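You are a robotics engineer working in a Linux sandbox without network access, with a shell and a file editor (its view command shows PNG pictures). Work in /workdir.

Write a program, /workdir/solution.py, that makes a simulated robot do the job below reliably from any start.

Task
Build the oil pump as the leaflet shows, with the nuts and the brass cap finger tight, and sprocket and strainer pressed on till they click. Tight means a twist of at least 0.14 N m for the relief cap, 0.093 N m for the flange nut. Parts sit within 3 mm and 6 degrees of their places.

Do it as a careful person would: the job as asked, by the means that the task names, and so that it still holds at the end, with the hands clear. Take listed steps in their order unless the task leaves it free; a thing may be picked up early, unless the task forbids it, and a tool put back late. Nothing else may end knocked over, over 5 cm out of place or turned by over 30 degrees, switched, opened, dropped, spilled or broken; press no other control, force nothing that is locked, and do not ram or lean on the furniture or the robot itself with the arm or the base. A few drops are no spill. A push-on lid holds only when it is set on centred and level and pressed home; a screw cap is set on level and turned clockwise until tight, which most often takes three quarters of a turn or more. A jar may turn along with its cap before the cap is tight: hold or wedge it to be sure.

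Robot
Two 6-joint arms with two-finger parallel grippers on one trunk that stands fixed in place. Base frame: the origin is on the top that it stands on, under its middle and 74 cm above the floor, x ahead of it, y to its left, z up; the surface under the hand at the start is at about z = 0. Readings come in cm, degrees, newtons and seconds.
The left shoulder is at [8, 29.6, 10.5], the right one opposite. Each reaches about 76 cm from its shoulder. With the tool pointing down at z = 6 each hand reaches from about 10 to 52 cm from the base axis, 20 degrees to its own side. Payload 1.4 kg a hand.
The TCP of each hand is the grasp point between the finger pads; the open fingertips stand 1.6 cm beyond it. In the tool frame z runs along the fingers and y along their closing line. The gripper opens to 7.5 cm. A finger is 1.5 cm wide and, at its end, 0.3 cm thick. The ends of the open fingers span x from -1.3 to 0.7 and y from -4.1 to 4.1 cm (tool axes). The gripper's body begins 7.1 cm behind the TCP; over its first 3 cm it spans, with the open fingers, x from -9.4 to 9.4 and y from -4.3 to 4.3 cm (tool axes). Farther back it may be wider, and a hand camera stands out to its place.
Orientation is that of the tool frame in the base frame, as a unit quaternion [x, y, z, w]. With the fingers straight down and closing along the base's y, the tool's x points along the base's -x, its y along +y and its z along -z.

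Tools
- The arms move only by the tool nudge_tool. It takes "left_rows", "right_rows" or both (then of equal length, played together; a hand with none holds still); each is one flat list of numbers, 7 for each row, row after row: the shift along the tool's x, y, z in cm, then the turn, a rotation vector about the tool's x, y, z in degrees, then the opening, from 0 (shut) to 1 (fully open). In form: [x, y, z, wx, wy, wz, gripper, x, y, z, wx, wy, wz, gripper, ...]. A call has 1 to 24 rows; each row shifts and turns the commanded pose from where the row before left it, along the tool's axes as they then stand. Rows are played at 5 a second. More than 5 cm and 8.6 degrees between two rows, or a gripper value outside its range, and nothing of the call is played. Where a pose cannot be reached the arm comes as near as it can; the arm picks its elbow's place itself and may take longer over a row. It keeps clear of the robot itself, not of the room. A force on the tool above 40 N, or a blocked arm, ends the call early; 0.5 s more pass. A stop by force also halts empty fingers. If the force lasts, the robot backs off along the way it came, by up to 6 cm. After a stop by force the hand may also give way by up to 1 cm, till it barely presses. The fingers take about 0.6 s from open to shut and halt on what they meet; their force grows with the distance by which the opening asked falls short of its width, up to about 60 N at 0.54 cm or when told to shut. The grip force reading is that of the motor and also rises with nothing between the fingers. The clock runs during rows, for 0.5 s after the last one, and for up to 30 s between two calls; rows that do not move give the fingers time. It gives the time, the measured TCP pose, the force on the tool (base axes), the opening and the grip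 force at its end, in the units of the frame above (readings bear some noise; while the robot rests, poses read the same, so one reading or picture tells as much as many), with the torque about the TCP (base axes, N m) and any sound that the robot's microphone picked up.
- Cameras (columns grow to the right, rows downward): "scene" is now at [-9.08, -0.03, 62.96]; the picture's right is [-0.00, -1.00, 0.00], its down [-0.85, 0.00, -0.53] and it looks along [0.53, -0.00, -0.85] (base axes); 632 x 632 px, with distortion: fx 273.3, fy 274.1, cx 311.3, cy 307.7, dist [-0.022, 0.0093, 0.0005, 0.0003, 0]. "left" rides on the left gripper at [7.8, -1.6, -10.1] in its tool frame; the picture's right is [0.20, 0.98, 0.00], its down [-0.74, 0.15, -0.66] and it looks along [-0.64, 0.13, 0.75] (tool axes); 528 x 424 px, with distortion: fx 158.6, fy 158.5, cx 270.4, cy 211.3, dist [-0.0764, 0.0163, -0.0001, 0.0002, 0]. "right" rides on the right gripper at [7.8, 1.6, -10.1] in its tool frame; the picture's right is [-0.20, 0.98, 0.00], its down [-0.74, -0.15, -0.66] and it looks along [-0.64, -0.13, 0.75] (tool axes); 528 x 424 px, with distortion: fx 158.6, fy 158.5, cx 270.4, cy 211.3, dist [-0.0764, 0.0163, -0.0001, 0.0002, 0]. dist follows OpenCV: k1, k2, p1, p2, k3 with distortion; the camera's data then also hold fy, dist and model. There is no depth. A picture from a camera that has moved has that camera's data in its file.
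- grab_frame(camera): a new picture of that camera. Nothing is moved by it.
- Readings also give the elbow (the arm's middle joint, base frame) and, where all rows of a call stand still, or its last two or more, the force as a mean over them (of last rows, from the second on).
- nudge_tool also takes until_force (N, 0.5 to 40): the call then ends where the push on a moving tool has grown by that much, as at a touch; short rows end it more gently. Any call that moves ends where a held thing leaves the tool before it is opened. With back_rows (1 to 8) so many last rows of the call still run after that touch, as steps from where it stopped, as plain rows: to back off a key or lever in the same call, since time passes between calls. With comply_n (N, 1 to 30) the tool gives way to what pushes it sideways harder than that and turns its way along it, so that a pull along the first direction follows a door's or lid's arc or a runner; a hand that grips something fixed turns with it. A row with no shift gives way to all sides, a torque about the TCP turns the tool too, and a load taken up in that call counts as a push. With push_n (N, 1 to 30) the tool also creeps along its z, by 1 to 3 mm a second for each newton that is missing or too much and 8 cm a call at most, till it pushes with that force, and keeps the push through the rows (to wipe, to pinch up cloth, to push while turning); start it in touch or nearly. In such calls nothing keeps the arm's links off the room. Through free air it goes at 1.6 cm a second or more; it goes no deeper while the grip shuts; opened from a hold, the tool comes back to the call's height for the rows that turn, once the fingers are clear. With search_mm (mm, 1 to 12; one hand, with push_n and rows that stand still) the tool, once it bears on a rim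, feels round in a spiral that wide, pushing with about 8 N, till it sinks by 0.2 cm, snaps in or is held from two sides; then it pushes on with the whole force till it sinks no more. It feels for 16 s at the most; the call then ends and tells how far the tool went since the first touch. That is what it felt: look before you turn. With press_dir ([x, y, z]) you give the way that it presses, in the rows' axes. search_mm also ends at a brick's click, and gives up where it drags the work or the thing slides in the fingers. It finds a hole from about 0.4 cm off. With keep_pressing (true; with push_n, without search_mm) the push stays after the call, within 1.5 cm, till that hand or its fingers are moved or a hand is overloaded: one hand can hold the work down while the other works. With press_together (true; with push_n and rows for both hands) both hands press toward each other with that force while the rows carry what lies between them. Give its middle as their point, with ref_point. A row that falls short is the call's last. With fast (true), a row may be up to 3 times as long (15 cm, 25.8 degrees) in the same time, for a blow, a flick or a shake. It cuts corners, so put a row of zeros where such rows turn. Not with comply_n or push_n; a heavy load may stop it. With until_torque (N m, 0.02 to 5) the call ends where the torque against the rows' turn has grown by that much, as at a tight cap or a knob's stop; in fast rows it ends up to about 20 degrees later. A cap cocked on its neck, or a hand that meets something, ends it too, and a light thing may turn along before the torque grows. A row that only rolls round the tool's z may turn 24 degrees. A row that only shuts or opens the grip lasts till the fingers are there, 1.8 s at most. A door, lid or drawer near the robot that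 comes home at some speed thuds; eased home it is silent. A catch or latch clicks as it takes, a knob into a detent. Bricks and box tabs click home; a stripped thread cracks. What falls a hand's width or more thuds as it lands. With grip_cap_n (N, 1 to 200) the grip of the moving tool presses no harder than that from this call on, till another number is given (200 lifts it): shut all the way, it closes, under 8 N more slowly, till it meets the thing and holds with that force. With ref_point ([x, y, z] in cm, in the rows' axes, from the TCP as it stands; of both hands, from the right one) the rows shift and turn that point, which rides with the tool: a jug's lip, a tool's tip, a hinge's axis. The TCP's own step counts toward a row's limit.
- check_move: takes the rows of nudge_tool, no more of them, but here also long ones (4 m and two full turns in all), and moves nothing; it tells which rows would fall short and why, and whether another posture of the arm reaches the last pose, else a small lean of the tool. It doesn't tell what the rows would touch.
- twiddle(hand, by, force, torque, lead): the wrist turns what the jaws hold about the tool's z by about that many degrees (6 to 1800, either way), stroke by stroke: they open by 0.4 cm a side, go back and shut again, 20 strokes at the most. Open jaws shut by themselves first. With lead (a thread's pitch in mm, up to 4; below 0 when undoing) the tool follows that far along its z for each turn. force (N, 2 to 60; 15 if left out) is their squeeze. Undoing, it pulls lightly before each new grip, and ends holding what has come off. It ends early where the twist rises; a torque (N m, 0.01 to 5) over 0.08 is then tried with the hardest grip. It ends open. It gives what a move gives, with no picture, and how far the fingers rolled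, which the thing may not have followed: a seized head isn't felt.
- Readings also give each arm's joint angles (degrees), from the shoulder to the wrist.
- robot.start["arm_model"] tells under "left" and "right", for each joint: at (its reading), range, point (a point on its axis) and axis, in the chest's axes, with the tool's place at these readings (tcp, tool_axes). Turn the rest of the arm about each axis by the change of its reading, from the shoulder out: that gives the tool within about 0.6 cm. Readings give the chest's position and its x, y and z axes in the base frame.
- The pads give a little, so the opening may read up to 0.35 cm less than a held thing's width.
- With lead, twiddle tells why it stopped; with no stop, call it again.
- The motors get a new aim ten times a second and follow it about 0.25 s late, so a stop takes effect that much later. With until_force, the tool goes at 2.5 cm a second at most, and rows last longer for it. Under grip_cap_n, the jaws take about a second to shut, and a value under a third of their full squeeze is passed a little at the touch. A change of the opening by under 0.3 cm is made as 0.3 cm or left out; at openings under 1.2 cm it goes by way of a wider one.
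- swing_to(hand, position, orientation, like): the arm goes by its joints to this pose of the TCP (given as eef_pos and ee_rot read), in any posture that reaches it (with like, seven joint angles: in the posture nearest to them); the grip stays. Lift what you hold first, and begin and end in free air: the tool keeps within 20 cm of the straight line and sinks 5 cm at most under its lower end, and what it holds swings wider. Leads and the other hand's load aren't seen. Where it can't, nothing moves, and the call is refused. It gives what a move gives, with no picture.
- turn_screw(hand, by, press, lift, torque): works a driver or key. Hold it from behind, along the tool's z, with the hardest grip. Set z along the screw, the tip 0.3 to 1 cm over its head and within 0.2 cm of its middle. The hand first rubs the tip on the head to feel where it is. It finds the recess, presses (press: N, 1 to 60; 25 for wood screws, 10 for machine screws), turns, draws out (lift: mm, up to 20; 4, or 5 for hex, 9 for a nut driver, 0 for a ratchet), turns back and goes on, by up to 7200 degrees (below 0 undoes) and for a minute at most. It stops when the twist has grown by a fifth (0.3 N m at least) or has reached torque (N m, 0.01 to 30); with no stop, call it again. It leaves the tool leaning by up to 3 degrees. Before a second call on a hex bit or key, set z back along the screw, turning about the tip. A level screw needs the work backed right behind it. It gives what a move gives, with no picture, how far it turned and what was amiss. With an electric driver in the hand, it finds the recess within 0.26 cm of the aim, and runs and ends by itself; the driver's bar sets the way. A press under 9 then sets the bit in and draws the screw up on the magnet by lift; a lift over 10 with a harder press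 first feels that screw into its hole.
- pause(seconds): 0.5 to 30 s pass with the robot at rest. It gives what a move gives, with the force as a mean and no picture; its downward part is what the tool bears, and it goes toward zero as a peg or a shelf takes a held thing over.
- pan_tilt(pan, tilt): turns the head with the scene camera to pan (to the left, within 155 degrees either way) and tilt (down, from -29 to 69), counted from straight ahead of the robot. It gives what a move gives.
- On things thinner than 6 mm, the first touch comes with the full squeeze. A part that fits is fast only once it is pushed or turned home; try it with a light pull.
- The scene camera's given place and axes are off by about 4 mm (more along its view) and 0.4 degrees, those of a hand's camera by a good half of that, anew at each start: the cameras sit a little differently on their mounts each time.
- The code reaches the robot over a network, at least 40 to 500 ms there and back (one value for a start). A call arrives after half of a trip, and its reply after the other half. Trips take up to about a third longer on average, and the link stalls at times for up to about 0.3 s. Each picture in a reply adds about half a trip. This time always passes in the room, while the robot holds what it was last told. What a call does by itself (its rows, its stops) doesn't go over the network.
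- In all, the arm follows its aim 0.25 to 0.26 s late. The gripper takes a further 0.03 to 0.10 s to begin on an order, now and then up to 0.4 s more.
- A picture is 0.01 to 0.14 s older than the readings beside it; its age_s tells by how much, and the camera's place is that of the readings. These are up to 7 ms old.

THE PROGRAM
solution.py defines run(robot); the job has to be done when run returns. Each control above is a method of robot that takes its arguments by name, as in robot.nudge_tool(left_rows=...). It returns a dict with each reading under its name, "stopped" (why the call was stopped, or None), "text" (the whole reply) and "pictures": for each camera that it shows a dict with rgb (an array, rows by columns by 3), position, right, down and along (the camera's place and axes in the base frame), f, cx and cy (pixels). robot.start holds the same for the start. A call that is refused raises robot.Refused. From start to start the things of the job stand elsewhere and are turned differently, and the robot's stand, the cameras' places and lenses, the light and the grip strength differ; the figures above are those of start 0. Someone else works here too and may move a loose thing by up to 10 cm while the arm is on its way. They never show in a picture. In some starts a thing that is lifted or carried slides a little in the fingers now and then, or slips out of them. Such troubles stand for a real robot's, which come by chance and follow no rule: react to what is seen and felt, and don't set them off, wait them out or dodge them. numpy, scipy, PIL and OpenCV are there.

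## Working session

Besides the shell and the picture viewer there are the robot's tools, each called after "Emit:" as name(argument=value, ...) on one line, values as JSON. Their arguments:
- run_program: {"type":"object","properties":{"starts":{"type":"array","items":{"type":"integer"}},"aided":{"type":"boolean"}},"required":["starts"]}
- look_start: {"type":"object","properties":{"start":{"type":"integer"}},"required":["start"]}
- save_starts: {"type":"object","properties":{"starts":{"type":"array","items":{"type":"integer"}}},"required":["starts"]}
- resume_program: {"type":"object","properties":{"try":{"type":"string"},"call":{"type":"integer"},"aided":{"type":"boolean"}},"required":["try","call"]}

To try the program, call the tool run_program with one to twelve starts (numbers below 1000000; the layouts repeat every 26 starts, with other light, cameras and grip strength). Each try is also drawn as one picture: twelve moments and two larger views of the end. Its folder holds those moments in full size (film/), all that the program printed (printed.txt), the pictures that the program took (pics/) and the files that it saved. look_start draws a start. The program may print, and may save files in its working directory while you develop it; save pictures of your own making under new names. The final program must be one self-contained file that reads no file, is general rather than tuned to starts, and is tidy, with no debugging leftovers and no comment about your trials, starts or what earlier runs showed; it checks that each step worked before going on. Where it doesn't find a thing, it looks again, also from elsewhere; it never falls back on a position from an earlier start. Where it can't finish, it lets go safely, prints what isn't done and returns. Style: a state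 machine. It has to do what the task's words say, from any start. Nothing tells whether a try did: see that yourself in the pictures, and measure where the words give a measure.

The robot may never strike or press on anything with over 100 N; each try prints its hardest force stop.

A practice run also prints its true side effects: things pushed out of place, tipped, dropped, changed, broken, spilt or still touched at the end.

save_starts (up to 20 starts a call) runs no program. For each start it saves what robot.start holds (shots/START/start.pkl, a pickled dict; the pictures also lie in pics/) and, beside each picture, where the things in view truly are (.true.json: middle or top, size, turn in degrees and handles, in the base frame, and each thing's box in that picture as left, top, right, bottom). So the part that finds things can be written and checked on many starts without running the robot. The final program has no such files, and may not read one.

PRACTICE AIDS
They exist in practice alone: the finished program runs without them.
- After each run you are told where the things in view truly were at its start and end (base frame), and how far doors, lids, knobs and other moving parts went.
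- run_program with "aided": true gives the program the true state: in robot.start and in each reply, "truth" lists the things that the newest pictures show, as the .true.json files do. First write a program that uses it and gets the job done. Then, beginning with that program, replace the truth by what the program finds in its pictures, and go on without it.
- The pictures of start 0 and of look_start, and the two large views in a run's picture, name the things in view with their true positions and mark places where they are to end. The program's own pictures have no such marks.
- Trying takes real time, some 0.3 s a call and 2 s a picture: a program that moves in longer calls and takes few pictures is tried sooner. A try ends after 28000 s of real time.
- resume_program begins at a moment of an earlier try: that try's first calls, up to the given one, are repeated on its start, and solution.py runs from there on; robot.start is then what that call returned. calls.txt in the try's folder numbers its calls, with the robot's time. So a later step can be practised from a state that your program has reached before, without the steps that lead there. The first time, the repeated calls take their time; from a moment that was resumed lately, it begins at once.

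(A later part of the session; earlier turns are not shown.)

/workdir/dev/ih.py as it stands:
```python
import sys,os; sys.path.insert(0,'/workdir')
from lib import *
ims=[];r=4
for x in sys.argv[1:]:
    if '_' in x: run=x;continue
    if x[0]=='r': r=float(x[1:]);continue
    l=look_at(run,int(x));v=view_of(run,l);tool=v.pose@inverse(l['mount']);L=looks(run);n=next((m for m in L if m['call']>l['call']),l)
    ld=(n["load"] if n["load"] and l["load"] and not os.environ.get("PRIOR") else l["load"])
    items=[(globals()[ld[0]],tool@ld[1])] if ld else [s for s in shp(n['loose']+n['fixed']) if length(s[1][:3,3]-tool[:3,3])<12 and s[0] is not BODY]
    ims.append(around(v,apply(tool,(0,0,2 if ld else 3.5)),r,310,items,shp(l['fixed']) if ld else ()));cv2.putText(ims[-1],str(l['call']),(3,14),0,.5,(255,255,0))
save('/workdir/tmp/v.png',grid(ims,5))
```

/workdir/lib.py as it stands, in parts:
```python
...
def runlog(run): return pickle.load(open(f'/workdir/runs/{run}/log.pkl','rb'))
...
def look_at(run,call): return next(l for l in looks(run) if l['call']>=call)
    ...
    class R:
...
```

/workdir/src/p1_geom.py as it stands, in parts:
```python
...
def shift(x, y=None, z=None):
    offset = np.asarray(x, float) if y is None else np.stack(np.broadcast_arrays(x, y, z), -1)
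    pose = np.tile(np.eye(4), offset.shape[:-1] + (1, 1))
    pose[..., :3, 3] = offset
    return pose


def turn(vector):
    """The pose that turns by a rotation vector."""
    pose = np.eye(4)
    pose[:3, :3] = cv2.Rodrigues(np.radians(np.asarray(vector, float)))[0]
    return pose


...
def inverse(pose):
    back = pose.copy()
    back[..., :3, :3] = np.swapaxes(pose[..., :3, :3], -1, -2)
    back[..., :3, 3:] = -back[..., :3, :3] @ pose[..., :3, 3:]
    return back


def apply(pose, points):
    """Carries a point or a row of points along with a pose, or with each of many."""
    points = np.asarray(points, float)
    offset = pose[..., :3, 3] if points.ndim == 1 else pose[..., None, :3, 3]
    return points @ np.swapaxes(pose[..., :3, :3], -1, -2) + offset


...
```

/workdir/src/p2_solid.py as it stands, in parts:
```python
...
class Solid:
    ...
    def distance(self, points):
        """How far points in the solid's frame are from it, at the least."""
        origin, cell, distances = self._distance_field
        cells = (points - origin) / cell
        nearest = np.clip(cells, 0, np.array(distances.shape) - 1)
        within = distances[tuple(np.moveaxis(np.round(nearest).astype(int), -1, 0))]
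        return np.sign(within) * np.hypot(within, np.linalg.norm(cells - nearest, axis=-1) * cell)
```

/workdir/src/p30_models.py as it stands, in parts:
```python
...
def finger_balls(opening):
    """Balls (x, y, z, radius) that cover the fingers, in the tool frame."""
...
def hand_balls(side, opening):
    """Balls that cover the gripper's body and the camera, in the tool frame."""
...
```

View /workdir/tmp/v.png

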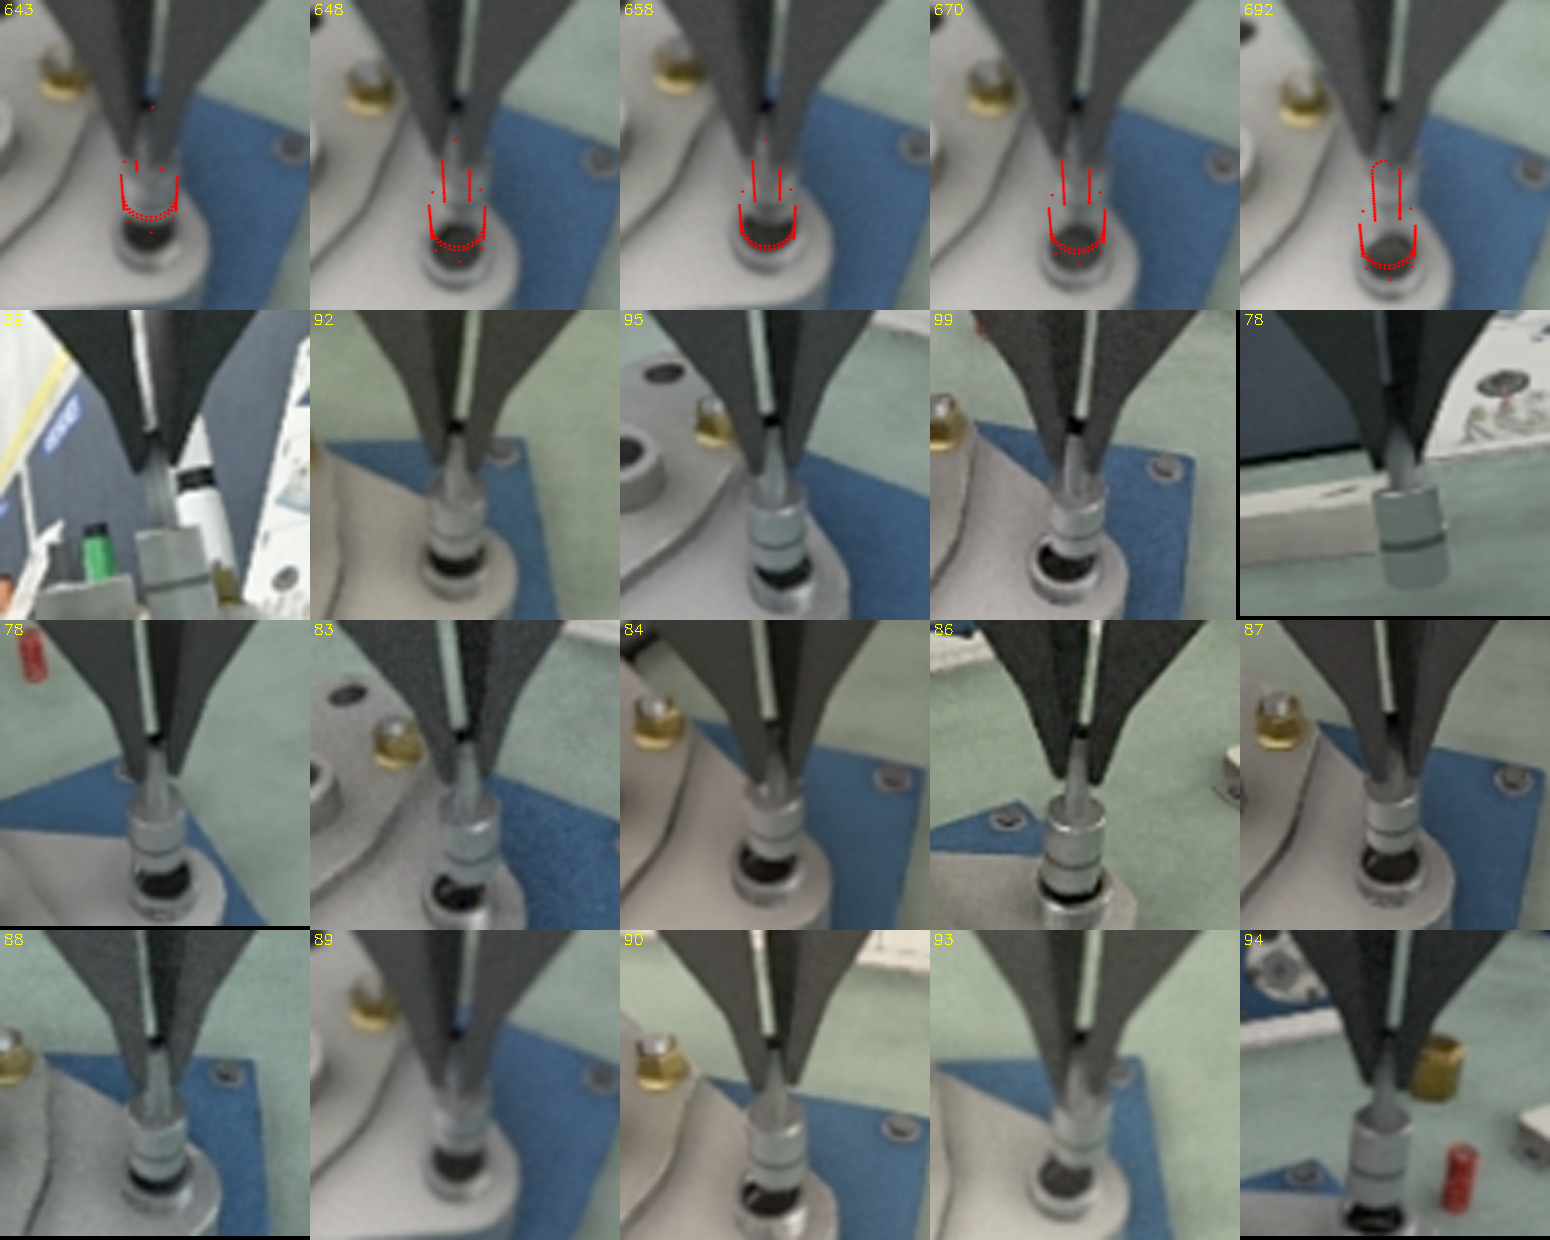

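```bash
cd /workdir && sed -n '1,100p' src/p30_models.py; sed -n '1,167p' src/p2_solid.py
```

```text
# ---------------------------------------------------------------------------
# The pump. Its frame lies on the bench under the middle between the gears, with
# x toward the relief valve; each part's frame lies at its foot, on its axis.
# ---------------------------------------------------------------------------

WORKPLACE, BENCH_TOP = np.array([56.0, 35.0]), np.array([66.0, 41.0])
SHAFTS = ((-1.6, 0.0), (1.6, 0.0))
STUDS = ((-5.2, 0.0), (2.4, 3.5), (2.4, -3.5))
VALVE = (7.2, 0.0)
PORT = (-2.4, 6.0)
PLATE_SIZE, PLATE_MIDDLE = (19.6, 15.0), (1.0, 1.32)
PLATE_TOP, POCKET_FLOOR, BODY_TOP, VALVE_TOP, STUD_TOP = 0.77, 2.58, 4.8, 5.57, 6.95
COVER_PLATE = 0.8


def body_outline(inset):
    return hull(*(circle(radius - inset, x, y) for radius, x, y in (
        (1.27, -5.24, 0), (1.49, 2.38, -3.28), (1.76, 7.14, 0.02), (1.7, -2.35, 5.92), (1.39, -2.5, -2.29))))


PLATE_LAYERS = [
    Layer(rectangle(*PLATE_SIZE, *PLATE_MIDDLE), 0, PLATE_TOP - 0.13, shows=(FAINT, FAINT, HIDDEN)),
    Layer(rectangle(*np.subtract(PLATE_SIZE, 0.15), *PLATE_MIDDLE), PLATE_TOP - 0.13, PLATE_TOP,
          shows=(HIDDEN, FAINT, HIDDEN))]
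METAL_LAYERS = [
    *(Layer(circle(0.72, PLATE_MIDDLE[0] + x, PLATE_MIDDLE[1] + y), PLATE_TOP, PLATE_TOP + 0.12,
            shows=(CLEAR, FAINT, HIDDEN)) for x in (-8.6, 8.6) for y in (-6.3, 6.3)),
    *(Layer(circle(0.55, PLATE_MIDDLE[0] + x, PLATE_MIDDLE[1] + y), PLATE_TOP + 0.12, PLATE_TOP + 0.55,
            shows=(HIDDEN, HIDDEN, HIDDEN)) for x in (-8.6, 8.6) for y in (-6.3, 6.3)),
    Layer(body_outline(0), PLATE_TOP, BODY_TOP - 0.07, shows=(HIDDEN, CLEAR, HIDDEN)),
    Layer(body_outline(0.07), BODY_TOP - 0.07, BODY_TOP, shows=(HIDDEN, FAINT, HIDDEN)),
    Layer(circle(1.0, *VALVE), BODY_TOP, VALVE_TOP, shows=(CLEAR, FAINT, FAINT)),
    *(Layer(circle(0.38, *stud), BODY_TOP, STUD_TOP, shows=(CLEAR, FAINT, FAINT)) for stud in STUDS),
    *(bore(circle(1.99, *shaft), POCKET_FLOOR, BODY_TOP) for shaft in SHAFTS),
    *(bore(circle(0.73, *shaft), PLATE_TOP, POCKET_FLOOR) for shaft in SHAFTS),
    bore(circle(0.71, *VALVE), 1.0, VALVE_TOP),
    bore(circle(0.815, *PORT), 1.0, BODY_TOP)]
BODY = Solid(PLATE_LAYERS + METAL_LAYERS, 0.25)
BODY_BUT_BLUE = Solid([Layer(rectangle(5.2, 0.8, 0, -5.6), PLATE_TOP - 0.1, PLATE_TOP), *METAL_LAYERS], 5)

GEAR_WHEEL = Layer(toothed(10, ((1.2, 0.21), (1.55, 0.2), (1.91, 0.07))), 1.42, 3.58, shows=(CLEAR, CLEAR, FAINT))
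GEAR_FOOT = turned(((0, 0.58), (0.12, 0.7), (1.42, 0.7)))
LONG_GEAR = Solid([*GEAR_FOOT, GEAR_WHEEL,
                   *turned(((3.58, 0.7), (5.7, 0.7), (5.8, 0.6), (5.8, 0.49), (7.28, 0.49), (7.4, 0.37)))])
SHORT_GEAR = Solid([*GEAR_FOOT, GEAR_WHEEL, *turned(((3.58, 0.7), (4.68, 0.7), (4.8, 0.58)))])
COVER = Solid([
    Layer(hull(*(circle(1.07, *stud) for stud in STUDS), *(circle(2.55, *shaft) for shaft in SHAFTS)), 0, COVER_PLATE),
    Layer(hull(*(circle(1.16, *shaft) for shaft in SHAFTS)), COVER_PLATE, 2.2, shows=(FAINT, CLEAR, FAINT)),
    *(bore(circle(0.47, *stud), 0, COVER_PLATE) for stud in STUDS),
    *(bore(circle(0.74, *shaft), 0, 2.2) for shaft in SHAFTS)], 0.2)
NUT = Solid([*turned(((0, 0.85), (0.1, 0.85), (0.26, 0.72))),
             Layer(circle(0.745, corners=6), 0.26, 1.05, shows=(CLEAR, CLEAR, FAINT)), bore(circle(0.41), 0, 1.05)], 0.1)
PISTON = Solid(turned(((0, 0.58), (0.1, 0.68), (1.9, 0.68), (1.96, 0.62), (1.96, 0.3), (4.1, 0.3), (4.2, 0.2))), 0.1,
               band=(0.77, 0.96, 0.68))
SPRING = Solid([*turned(((0, 0.6), (2.6, 0.6))), bore(circle(0.44), 0.01, 2.6)], 0.1)
CAP = Solid([Layer(circle(1.52, corners=6), 0, 2.83, shows=(CLEAR, FAINT, CLEAR)),
             Layer(circle(1.52, corners=6), 2.83, 2.9, circle(1.43, corners=6), shows=(FAINT, FAINT, FAINT)),
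             bore(circle(1.03), 0, 2.6)])
SPROCKET = Solid([Layer(toothed(18, ((2.33, 0.255), (2.7, 0.055))), 0, 0.38, shows=(FAINT, CLEAR, HIDDEN)),
                  Layer(circle(1.08), 0.38, 1.4), bore(circle(0.55), 0, 1.4)])
STRAINER = Solid(turned(((0, 0.66), (0.15, 0.81), (1.5, 0.81), (1.5, 1.08), (1.75, 1.08), (1.75, 0.81), (5.47, 0.81),
                         (6.5, 2.4), (7.4, 2.4))))

LARGE_RACK = Solid([Layer(rectangle(17.0, 5.66), 0, 1.6, shows=(FAINT, CLEAR, FAINT)),
                    Layer(rectangle(20.6, 2.4), 0, 0.3, shows=(HIDDEN, HIDDEN, HIDDEN)),
                    *(bore(circle(0.75, x), 0.3, 1.6) for x in (-5.7, 0, 5.7))], 0.3)
SMALL_RACK = Solid([Layer(rectangle(11.0, 4.0), 0, 1.3, shows=(FAINT, CLEAR, FAINT)),
                    Layer(rectangle(14.6, 2.4), 0, 0.3, shows=(HIDDEN, HIDDEN, HIDDEN)),
                    *(bore(circle(0.7, x), 0.3, 1.3) for x in (-2.7, 2.7))], 0.3)
LEAFLET_SHEET = Layer(rectangle(42.2, 0.35), 0, 26.1, rectangle(42.2, 0.35, 0, 15), shows=(FAINT, FAINT, FAINT))
LEAFLET = Solid([LEAFLET_SHEET,
                 Layer(rectangle(41.6, 19, 0, 9.6), 0, 24, rectangle(30, 0.3, 0, 14.1), shows=(HIDDEN, HIDDEN, HIDDEN))], 0.6)
BACK_WALL = Solid([Layer(rectangle(140, 4, 0, 42), 0, 80),
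                   *(Layer(rectangle(16, 12, x, 34), 0, 24) for x in (-62, 62))], 5)


# ---------------------------------------------------------------------------
# The arms' build
# ---------------------------------------------------------------------------

SIDE = {"right": 1, "left": -1}
JOINT_AXES = (2, 1, 1, 1, 0, 2)
JOINT_LEAST = np.array([-148.0, -88, 2, -88, 2, -118])
JOINT_MOST = np.array([173.0, 118, 175, 88, 178, 118])
SHOULDER_OUT, UPPER_ARM, FOREARM, ELBOW_KINK, WRIST = 2.0, 26.4, 25.22, 13.76, 7.4
WRIST_TO_TOOL = np.array([4.4, 0.0, 16.63])
FULL_OPENING = 7.5
DRAWN_IN = np.array([0.0, -35, 100, 70, 90, 0])
PARKED = np.array([0.0, -35, 100, 50, 90, 0])
UPPER_ARM_BALLS, LINK_BALLS = 4, 13
POINTING_DOWN = turn_y(180)
# Cross-sections of a finger in the tool frame: z, back and front in x, inner and outer face in y.
FINGER = ((-4.81, -5.87, 0.65, 0.286, 2.244), (-1.25, -3.02, 0.65, 0.11, 0.761),
          (1.27, -0.60, 0.65, -0.013, 0.311), (1.374, -0.16, 0.50, -0.018, 0.15))
POLE = Solid([Layer(rectangle(6, 6), 3, 66, rectangle(18, 8, -6))], 5)
POLE_FOOT = Solid([Layer(rectangle(10, 10), 0, 3)], 5)
ARM_FOOT = Solid([Layer(rectangle(8, 21), 0, 1.5), Layer(circle(6, corners=12), 1.5, 12)], 5)
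# The robot keeps its hands from these boxes on either side: the middle of each, half its size and the distance.
GUARDED = (((5.75, 30, 0), (0, 6.8, 2.8), 5.7), ((7.4, 30, 0), (0, 0, 10.8), 5.9), ((-0.6, 0, 0), (0, 0, 2.8), 6.7))

# ---------------------------------------------------------------------------
# Shapes: stacks of prisms and cones that know their own edges
# ---------------------------------------------------------------------------

def circle(radius, x=0.0, y=0.0, corners=36):
    angles = np.arange(corners) * 2 * np.pi / corners
    return np.c_[x + radius * np.cos(angles), y + radius * np.sin(angles)]


def rectangle(width, depth, x=0.0, y=0.0):
    return np.array([(-1, -1), (1, -1), (1, 1), (-1, 1)]) * (width / 2, depth / 2) + (x, y)


def hull(*outlines):
    points = np.vstack(outlines)
    return points[ConvexHull(points).vertices]


def toothed(teeth, flank):
    """The outline of a wheel; flank lists (radius, half width) from a tooth's root to its tip."""
    tooth = [(r, -w, 0) for r, w in flank] + [(r, w, 0) for r, w in flank[::-1]]
    return np.vstack([apply(turn_z(360 * k / teeth), tooth)[:, :2] for k in range(teeth)])


HIDDEN, FAINT, CLEAR = range(3)


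@dataclass
class Layer:
    """An outline drawn from height low to high; a convex one may end there in another outline, head.

    shows tells how well the lower rim, the upper rim and the corners between them can be seen:
    a faint edge counts only where it borders on the background.
    """
    outline: np.ndarray
    low: float
    high: float
    head: np.ndarray = None
    hole: bool = False
    shows: tuple = (CLEAR, CLEAR, CLEAR)

    def rings(self):
        head = self.outline if self.head is None else self.head
        return [np.c_[ring, np.full(len(ring), z)] for ring, z in ((self.outline, self.low), (head, self.high))]

    def shell(self):
        """Points on the walls, no more than a few cm apart."""
        rings = np.linspace(*self.rings(), 2 + int((self.high - self.low) / 3))
        turned_on = np.roll(rings, -1, 1)
        return np.linspace(rings, turned_on, 1 + int(np.abs(turned_on - rings).max() / 3), False).reshape(-1, 3)

    def walls(self):
        foot, head = self.rings()
        return unit(np.cross(np.roll(foot, -1, 0) - foot, head - foot))


def bore(outline, low, high):
    return Layer(outline, low, high, hole=True, shows=(CLEAR if low == 0 else HIDDEN, CLEAR, HIDDEN))


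def turned(profile, x=0.0, y=0.0):
    """The layers of a round piece, from its profile as (height, radius) pairs."""
    return [Layer(circle(r0, x, y), z0, z1, None if r0 == r1 else circle(r1, x, y), shows=(FAINT, FAINT, FAINT))
            for (z0, r0), (z1, r1) in zip(profile, profile[1:]) if z1 > z0]


class Solid:
    """Layers, each added to or bored out of those before; band is (low, high, radius) of a dark ring on it."""
    CELL = 0.04
    CREASE = math.cos(math.radians(40))

    def __init__(self, layers, spacing=0.15, band=None):
        self.spacing = spacing
        self.pieces = [layer.shell() for layer in layers if not layer.hole]
        corners = np.vstack(self.pieces)
        self.corners = corners[ConvexHull(corners).vertices]
        self.least, self.most = corners.min(0), corners.max(0)
        self.middle, self.radius = (self.least + self.most) / 2, length(self.most - self.least) / 2
        self.layers = [(layer, self._inside_test(layer)) for layer in layers]
        samples = [edge for layer in layers for edge in self._edges(layer, spacing)]
        points, along, first, second, shows = (np.concatenate(column) for column in zip(*samples))
        around = [self.contains(points + 0.08 * (a * unit(first + second) + b * unit(first - second)))
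                  for a, b in ((1, 0), (-1, 0), (0, 1), (0, -1))]
        sharp = np.sum(first * second, 1) < self.CREASE
        real = (~around[0] & around[1]) & (shows != HIDDEN) & ~(sharp & (around[2] != around[3]))
        samples = [[column[real] for column in (points, along, first, second, sharp & (shows == CLEAR), ~real)]]
        for height, sign in zip(band or (), (1, -1)):
            out, always = np.c_[circle(1), np.zeros(36)], np.ones(36, bool)
            samples.append((out * band[2] + height * UP, sign * np.cross(UP, out), out, out, always, always))
        self.points, self.along, *self.faces, self.clear, self.dark_on_left = map(np.concatenate, zip(*samples))

    def _inside_test(self, layer):
        if layer.head is not None:
            walls = layer.walls()
            offsets = np.sum(walls * layer.rings()[0], 1)
            return lambda points: np.all(points @ walls.T < offsets, 1)
        size = np.ceil((self.most - self.least)[:2] / self.CELL).astype(int) + 2
        corners = np.round((layer.outline - self.least[:2]) / self.CELL * 16).astype(np.int32)
        mask = cv2.fillPoly(np.zeros(size[::-1], np.uint8), [corners], 1, shift=4).T > 0
        return lambda points: mask[tuple(np.round((points[:, :2] - self.least[:2]) / self.CELL).astype(int).T)]

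    @staticmethod
    def _edges(layer, spacing):
        """Yields points on edges, with the edge's direction, its two faces' normals and how it shows."""
        foot, head = layer.rings()
        walls = layer.walls() * (-1 if layer.hole else 1)
        for shows, ring, normal in zip(layer.shows, (foot, head), (-UP, UP)):
            sides = np.roll(ring, -1, 0) - ring
            ends = np.r_[0, np.cumsum(np.linalg.norm(sides, axis=1))]
            number = max(16, int(ends[-1] / spacing))
            marks = (np.arange(number) + 0.5) * ends[-1] / number
            side = np.searchsorted(ends, marks) - 1
            along = unit(sides[side])
            for sign in (1, -1):
                yield (ring[side] + along * (marks - ends[side])[:, None], along, walls[side],
                       np.tile(sign * normal, (number, 1)), np.full(number, shows))
        number = int(np.linalg.norm(head - foot, axis=1).max() / spacing)
        for k in range(number):
            yield (foot + (head - foot) * (k + 0.5) / number, unit(head - foot), walls, np.roll(walls, 1, 0),
                   np.full(len(foot), layer.shows[2]))

    def contains(self, points):
        result = np.zeros(points.shape[:-1], bool)
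        near = np.all((points > self.least) & (points < self.most), axis=-1)
        points = points[near]
        inside = np.zeros(len(points), bool)
        for layer, test in self.layers:
            level = np.flatnonzero((points[:, 2] >= layer.low) & (points[:, 2] < layer.high))
            inside[level[test(points[level])]] = not layer.hole
        result[near] = inside
        return result

    def hides(self, points, eye):
        """Which of the points the solid hides from the eye (all in the solid's frame)."""
        rays = eye - points
        reach = np.linalg.norm(rays, axis=1)
        rays = rays / reach[:, None] + 1e-9
        a, b = (self.least - points) / rays, (self.most - points) / rays
        enter = np.maximum(np.minimum(a, b).max(1), 0.1)
        leave = np.minimum(np.maximum(a, b).min(1), reach)
        crossing = np.flatnonzero(leave > enter)
        steps = enter[crossing, None] + (leave - enter)[crossing, None] * np.linspace(0.02, 1, 36) ** 1.5
        hidden = np.zeros(len(points), bool)
        hidden[crossing] = self.contains(points[crossing, None] + steps[..., None] * rays[crossing, None]).any(1)
        return hidden

    def edges_seen_from(self, eye):
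        first, second = (np.sum(face * (eye - self.points), 1) > 0 for face in self.faces)
        index = np.flatnonzero((first != second) | (self.clear & first))
        lifted = self.points[index] + 0.07 * unit(self.faces[0][index] + self.faces[1][index])
        return index[~self.hides(lifted, eye)]

    @cached_property
    def _distance_field(self):
        cell = max(0.08, (self.most - self.least).max() / 100)
        origin = self.least - 1.5 + cell / 2
        axes = [np.arange(low, high + 1.5, cell) for low, high in zip(origin, self.most)]
        outside = ~self.contains(np.stack(np.meshgrid(*axes, indexing="ij"), -1))
        return origin, cell, (ndimage.distance_transform_edt(outside) - 0.5) * cell

    def distance(self, points):
        """How far points in the solid's frame are from it, at the least."""
        origin, cell, distances = self._distance_field
        cells = (points - origin) / cell
        nearest = np.clip(cells, 0, np.array(distances.shape) - 1)
        within = distances[tuple(np.moveaxis(np.round(nearest).astype(int), -1, 0))]
        return np.sign(within) * np.hypot(within, np.linalg.norm(cells - nearest, axis=-1) * cell)
```

```bash
cd /workdir && W=190 ./tr 026_start83 300 500 'bear ' | head -70; echo; W=220 ./tr 026_start94 680 745 'bear ' | head -40
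```

```text
307 lowered [.12,-.09,.36] -> [0,.06,-2.17,-.89,-.97,-.16] [3,-4,6.7,.04]
308 inhand [.52,.57,.54] 2.31 [.03,0,-.01,.06,.05,.04]
308 height 4.83 4.83 (T,[39,6,5.9],-90,0)
308 == LET_GO cover
311 == CHECK cover
312 seated [.58,.58,.58,.58] (291,4.69,[-.02,-.04,-.15,-.05,-.19,-.55]) (T,[38.9,6.1,5.9],-90,0)
316 bearings False [0,0] [0,0,0,0,0,0]
316 inspect [21,-17] left [(nut,[20.64,-16.65,.52],0,.57)]
316 grasp left lean 15 w 1.29 3.09 merit 3.95 q [74,46,61,55,87,-7] [31,19,91,52,90,3] to [39.13,10.17,5.6]
316 == TAKE nut
325 took [.69,.68,.69,.69,.63] 1.23 slip [-.08,-0,-.04]
325 == SET_IN nut
327 inhand [.32,.38,.33,.34,.34,.41,.41,.35,.35,.31,.33] 1.21 [.01,-0,.01,0,-.06,-0]
334 inhand [.39,.43,.47] 1.21 [-.11,-.01,-.09,0,.11,.02]
341 lowered [.02,.04,.31] -> [-.14,.02,-.47,.12,-.17,-.32] [2.6,-.9,7.5,-.04]
342 inhand [.45,.45,.45] 1.21 [-0,0,-0,-.01,.01,-.01]
342 height 6.59 6.48 (T,[39,10.2,6.9],-90,0)
346 inhand [.38,.4,.38] 1.21 [0,0,0,-0,.04,.01]
346 height 6.61 6.51 (T,[39,10.2,6.9],-90,0)
350 inhand [.45,.44,.45] 1.21 [0,-0,-0,-0,0,-0]
353 lowered [.03,-.02,.29] -> [-.09,.09,-.46,-.03,.17,.25] [2.6,-1.4,6.2,-.02]
354 inhand [.45,.48,.41] 1.21 [.06,-.01,.03,.01,-.02,-.01]
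354 height 6.58 6.45 (T,[39,10.2,6.9],-89,0)
358 inhand [.39,.42,.37] 1.21 [0,-.01,0,0,-.06,0]
358 height 6.58 6.47 (T,[39,10.2,6.9],-89,0)
365 inhand [.51,.5,.5] 1.21 [-.06,-0,-.02,-0,-.05,-0]
371 lowered [.01,.03,.28] -> [.03,-.01,-.44,-.27,-.6,.15] [1,-1,6.2,-.01]
372 inhand [.45,.45,.37] 1.21 [.05,0,.01,-0,-.03,-.01]
372 height 6.58 6.48 (T,[39,10.2,6.9],-90,0)
376 inhand [.47,.45,.46] 1.21 [-.02,0,-.01,-0,.04,0]
376 height 6.57 6.5 (T,[39,10.2,6.9],-90,0)
380 inhand [.43,.46,.42] 1.21 [-.02,0,-.01,-0,.06,-0]
382 lowered [-.03,-.03,.26] -> [-.01,-.03,.2,-.36,-.2,.19] [-.8,.1,5.3,.01]
383 inhand [.42,.43,.42] 1.21 [-.01,0,-.01,-.01,.03,-.01]
383 height 7.23 7.16 (T,[39.3,10,7.6],-89,1)
387 inhand [.43,.43,.44] 1.21 [.01,0,-0,-.01,.04,-.01]
387 height 7.27 7.2 (T,[39.2,10,7.6],-89,1)
394 inhand [.43,.47,.46] 1.21 [0,0,-.01,-0,.08,-.01]
400 lowered [-.01,-.03,.3] -> [.17,-.05,-.42,-.29,-.44,.25] [2.1,-2.2,6,-.04]
401 inhand [.44,.44,.36] 1.21 [0,-0,.01,0,.01,0]
401 height 6.64 6.53 (T,[39,10.2,6.9],-90,0)
405 inhand [.43,.39,.42] 1.21 [-.01,0,-0,-0,.03,-.01]
405 height 6.64 6.51 (T,[39,10.2,6.9],-90,0)
412 inhand [.45,.45,.46] 1.21 [.01,-0,0,0,.01,-.01]
420 lowered [-.09,.02,.33] -> [-.09,.04,.21,-.56,-.81,-.06] [-.3,-.4,6,.02]
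421 inhand [.42,.43,.42] 1.21 [0,-0,-0,-0,.03,0]
421 height 7.3 7.17 (T,[39.4,10,7.6],-90,2)
425 inhand [.46,.46,.47] 1.21 [.01,-0,-0,-0,.01,.01]
425 height 7.29 7.18 (T,[39.3,10,7.6],-90,2)
432 inhand [.46,.44,.46] 1.21 [-.01,-0,-.01,-0,-.06,0]
441 lowered [-.01,-.04,.29] -> [-.2,-0,-.41,-.55,-.53,0] [.7,-1.1,5.5,-.01]
442 inhand [.42,.45,.38] 1.21 [.01,-0,-0,-0,.02,0]
442 height 6.63 6.54 (T,[39,10.2,6.9],-90,0)
446 inhand [.45,.44,.45] 1.21 [.02,-0,.01,0,-.08,-0]
446 height 6.61 6.54 (T,[39,10.2,6.9],-90,0)
453 inhand [.47,.48,.48] 1.21 [-.01,-0,-.01,0,.01,.01]
458 lowered [-.01,-0,.31] -> [-.13,.14,-.45,.01,-.66,-.02] [2.7,-.1,7,-.04]
459 inhand [.4,.43,.37] 1.21 [.04,-.01,.02,0,-.05,-.01]
459 height 6.59 6.47 (T,[39,10.2,6.9],-90,0)
463 inhand [.38,.4,.41] 1.21 [-.01,-.01,0,0,-.09,-.02]
463 height 6.59 6.49 (T,[39,10.2,6.9],-90,0)
463 !!  the nut does not go in [set_in:2069]
463 == LET_GO nut
466 == SCREW nut
468 seated [.74,.57,.57] (123,6.33,[-0,-0,-.2,-.02,-.03,2.06]) (T,[39,10.2,6.9],-90,0)
473 stroke fast -152 w 1.23 1.23 tq -.01 [4.4,-2.6,1.4,.02] [.01,-.07,.21]
479 stroke fast -180 w 1.23 1.23 tq .06 [-4.2,1.8,.2,.08] [-.08,-.11,.35]
482 bearings True [.68] [.12,.1,-.05,.35,-.15,.1]
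482 seated [.68,.5,.51] (122,6.21,[-.01,-.01,-.01,-.01,.02,3.44]) (T,[39,10.2,6.8],-62,0)
487 stroke fast 180 w 1.23 1.23 tq .01 [.3,-.5,.3,.05] [.01,.08,.27]

682 inspect [51,0] left [(piston,[51.23,.38,2.11],0,.59)]
682 grasp left lean 30 w .6 2.4 merit 2.76 q [32,46,60,46,89,4] [51,43,59,50,90,7] to [39.01,-11.92,2.6]
682 == TAKE piston
692 took [.57,.73,.57,.73,.69] .44 slip [-.07,0,-.19]
692 == SET_IN piston
694 inhand [.71,.72,.72] .44 [.02,0,-.01,-.01,.23,.01]
701 inhand [.71,.72,.72] .46 [0,-0,-0,.03,.07,-.02]
709 lowered [-.01,-.04,.25] -> [-0,-.03,-.24,-.97,-.46,-.27] [-1.5,1.3,3.3,.07]
710 inhand [.61,.62,.62] .46 [-.02,0,-.01,0,-.02,-0]
710 height 5.36 5.35 (T,[39,-12.2,7.4],164,1)
722 inhand [.32] .46 [.01,0,.01,-0,-0,0]
722 height 2.67 2.64 (T,[39,-12.2,4.7],162,2)
722 == LET_GO piston
725 == CHECK piston
726 bearings True [.67] [.06,.01,-.17,.04,.31,-.22]
726 seated [.4,.41,.4,.41] None (T,[39,-12.2,4.7],162,2)
727 STOP stopped in row 4 (left hand): the force on the tool passed its limit at 40 N (the readings are from after the 
727 !!  stopped in row 4 (left hand): the force on the tool passed its limit at 40 N (the readings are from after the stop); the commanded pose is now the mea [look_over:2097,face:1772,travel:1473,park:1469,follow:1235,_
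730 == CHECK piston
731 seated [.57,.57,.56,.56] (49,2.61,[-.02,-.04,-.12,.22,-.15,0]) (T,[39,-12.2,4.7],162,1)
737 inspect [43,-19] right [(spring,[43.37,-19.18,1.3],0,.8)]
737 grasp right lean 7.5 w 1.2 3 merit 5.13 q [15,33,83,59,91,2] [28,29,80,67,90,-1] to [39.01,-11.92,4.6]
737 == TAKE spring
```

```bash
cd /workdir && python3 - <<'E'
from lib import *
run='026_start94';L=runlog(run)
n,k,o,p=L[727];R=np.reshape(k['left_rows'],(-1,7));print(R[:7].round(2));print(o['text'][:330], o['stopped'])
l=look_at(run,726);T=l['pose']@inverse(l['mount']);print(l['joints'].round(1),l['width'])
fx=[(globals()[a],b,a) for a,b in l['fixed']+l['loose']]
for r in R[:6]:
    for w in (1.8,7.5):
        B=np.vstack([finger_balls(w),hand_balls(-1,w)]);c=apply(T,B[:,:3])
        print(T[:3,3].round(1),w,sorted((round(float((s.distance(apply(inverse(P),c))-B[:,3]).min()),1),a) for s,P,a in fx)[:2],end='  ')
    print();T=T@shift(r[:3])@turn(r[3:6])
print([ (i,o['left_joint angles'],o['right_joint angles']) for i,(n,k,o,p) in list(enumerate(L))[725:729] if 'left_joint angles' in o])
E
cat runs/026_start94/printed.txt | tail -5; sed -n 725,731p runs/026_start94/calls.txt | cut -c1-200
```

```text
[[-0.56  2.79 -2.7  -1.22 -2.59 -2.51  0.24]
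 [-0.46  2.75 -2.66 -1.36 -2.59 -2.44  0.24]
 [-0.37  2.69 -2.62 -1.49 -2.59 -2.37  0.24]
 [-0.28  2.63 -2.57 -1.62 -2.59 -2.3   0.24]
 [-0.19  2.56 -2.52 -1.75 -2.59 -2.22  0.24]
 [-0.1   2.48 -2.46 -1.87 -2.59 -2.14  0.24]
 [-0.01  2.4  -2.4  -1.99 -2.58 -2.05  0.24]]
t: 1041.8
left_eef_pos: [41.16, -11.76, 10.22]
left_ee_rot: [0.356, 0.884, -0.181, 0.242]
left_contact_force: [-0.1, -0.5, -0.3]
left_ft_torque: [0.12, -0.09, 0.03]
left_grip_width: 0.92
left_gripper_force: 0.0
left_joint angles: [47.5, 41.4, 0.0, 57.8, 46.2, 83.6, 5.6]
left_elbow: [19.11, 15.7, 30.31]
right_eef_pos: [32.1, -30. stopped in row 4 (left hand): the force on the tool passed its limit at 40 N (the readings are from after the stop); the commanded pose is now the measured one
[50.9 47.2 51.  56.2 89.7  5. ] 0.87
[ 38.8 -11.8   7.2] 1.8 [(0.2, 'BODY'), (0.5, 'PISTON')]  [ 38.8 -11.8   7.2] 7.5 [(0.8, 'COVER'), (0.9, 'BODY')]  
[40.3 -9.3  9.8] 1.8 [(1.9, 'NUT'), (2.0, 'BODY')]  [40.3 -9.3  9.8] 7.5 [(1.4, 'BODY'), (1.4, 'NUT')]  
[41.6 -6.8 12.4] 1.8 [(2.9, 'BODY'), (3.1, 'NUT')]  [41.6 -6.8 12.4] 7.5 [(3.3, 'PISTON'), (3.7, 'COVER')]  
[42.6 -4.  14.8] 1.8 [(4.6, 'LONG_GEAR'), (5.4, 'BODY')]  [42.6 -4.  14.8] 7.5 [(5.1, 'COVER'), (5.3, 'BODY')]  
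[43.2 -1.2 17.1] 1.8 [(6.8, 'LONG_GEAR'), (7.8, 'COVER')]  [43.2 -1.2 17.1] 7.5 [(6.3, 'LONG_GEAR'), (7.4, 'COVER')]  
[43.6  1.7 19.2] 1.8 [(8.8, 'LONG_GEAR'), (10.0, 'BODY')]  [43.6  1.7 19.2] 7.5 [(8.3, 'LONG_GEAR'), (9.6, 'COVER')]  
[(725, [50.9, 47.1, 0.0, 51.1, 56.2, 89.6, 4.9], [0.2, -35.7, 0.0, 100.4, 50.3, 90.8, 0.2]), (727, [47.5, 41.4, 0.0, 57.8, 46.2, 83.6, 5.6], [0.3, -35.7, 0.0, 100.4, 50.3, 90.9, 0.3]), (728, [48.0, 42.7, 0.0, 59.6, 47.2, 83.7, 5.5], [0.2, -35.7, 0.0, 100.4, 50.3, 90.8, 0.3])]
Setback in CHECK: stopped in row 4 (left hand): the force on the tool passed its limit at 40 N (the readings are from after the stop); the commanded pose is now the measured one
The pump is built.
725 1039.4 s nudge_tool
726 1039.7 s grab_frame
727 1041.8 s nudge_tool
728 1042.8 s nudge_tool
729 1044.0 s nudge_tool
730 1045.5 s nudge_tool
731 1045.8 s grab_frame
```

```bash
cd /workdir && python3 - <<'E'
from lib import *
run='026_start94';L=runlog(run)
for i in range(709,731):
    n,k,o,p=L[i]
    if 'left_rows' in k: R=np.reshape(k['left_rows'],(-1,7));print(i,len(R),R[:,:3].sum(0).round(2),(R[-1,6]*7.5).round(2),o['t'],o['left_eef_pos'],o['left_contact_force'],o['left_grip_width'],o['left_gripper_force'])
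E
python3 dev/ih.py r3 026_start94 710 722 726 731
```

```text
709 1 [0.23 0.02 0.39] 0.0 1016.2 [39.05, -11.1, 9.73] [-1.5, 1.3, 3.3] 0.46 57.7
711 4 [2.02 0.15 0.64] 0.0 1018.5 [38.98, -11.11, 9.49] [-4.6, 5.8, 2.2] 0.46 57.9
712 1 [ 0.1  -0.05  0.18] 0.0 1019.5 [38.95, -11.15, 9.5] [-2.7, 2.4, 2.8] 0.46 57.5
713 3 [1.39 0.14 0.95] 0.0 1020.9 [38.96, -11.12, 9.2] [0.1, -1.3, 6.1] 0.46 58.3
714 1 [0.07 0.03 0.25] 0.0 1021.8 [39.05, -11.11, 8.74] [3.4, -4.2, 7.3] 0.46 57.9
715 1 [0.08 0.07 0.43] 0.0 1022.8 [39.0, -11.18, 8.22] [-0.8, 0.5, 5.9] 0.46 57.9
716 1 [ 0.12 -0.07  0.47] 0.0 1023.7 [39.02, -11.2, 7.72] [-1.0, 1.5, 6.2] 0.46 57.5
717 1 [0.12 0.01 0.46] 0.0 1024.7 [38.98, -11.28, 7.27] [-2.0, 2.8, 6.5] 0.46 58.1
718 1 [ 0.08 -0.07  0.41] 0.0 1025.7 [39.01, -11.3, 6.96] [-2.1, 2.8, 6.7] 0.46 58.2
719 1 [0.05 0.01 0.29] 0.0 1026.6 [38.98, -11.33, 6.93] [-1.2, -0.7, 9.2] 0.46 57.8
720 3 [1.29 0.11 1.  ] 0.0 1028.0 [38.93, -11.31, 6.89] [-2.8, 3.4, 8.9] 0.46 58.3
721 9 [-3.83 -0.47 -2.97] 0.0 1030.5 [39.01, -11.35, 7.13] [1.4, -1.2, 5.8] 0.46 57.7
723 1 [-1.05 -0.08 -0.86] 0.0 1032.1 [38.97, -11.45, 7.23] [7.6, -7.2, 4.0] 0.46 58.5
724 1 [ 0. -0.  0.] 1.8 1037.8 [39.06, -11.37, 7.16] [-1.5, 2.0, 1.4] 0.87 0.0
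725 4 [ 0.12 -0.12 -3.47] 1.8 1039.4 [39.01, -11.34, 7.37] [5.4, -7.4, -8.0] 0.87 0.1
727 16 [  1.08  35.47 -36.37] 1.8 1041.8 [41.16, -11.76, 10.22] [-0.1, -0.5, -0.3] 0.92 0.0
728 1 [0. 0. 0.] 1.8 1042.8 [40.14, -11.18, 7.73] [3.8, -3.1, 0.4] 1.82 0.0
729 1 [0. 0. 0.] 2.82 1044.0 [39.62, -10.79, 7.47] [-4.9, 6.6, -2.7] 2.82 0.1
730 4 [ 0.13 -0.11 -3.46] 2.82 1045.5 [38.75, -9.26, 10.33] [2.8, -3.4, 1.0] 2.82 0.1
```

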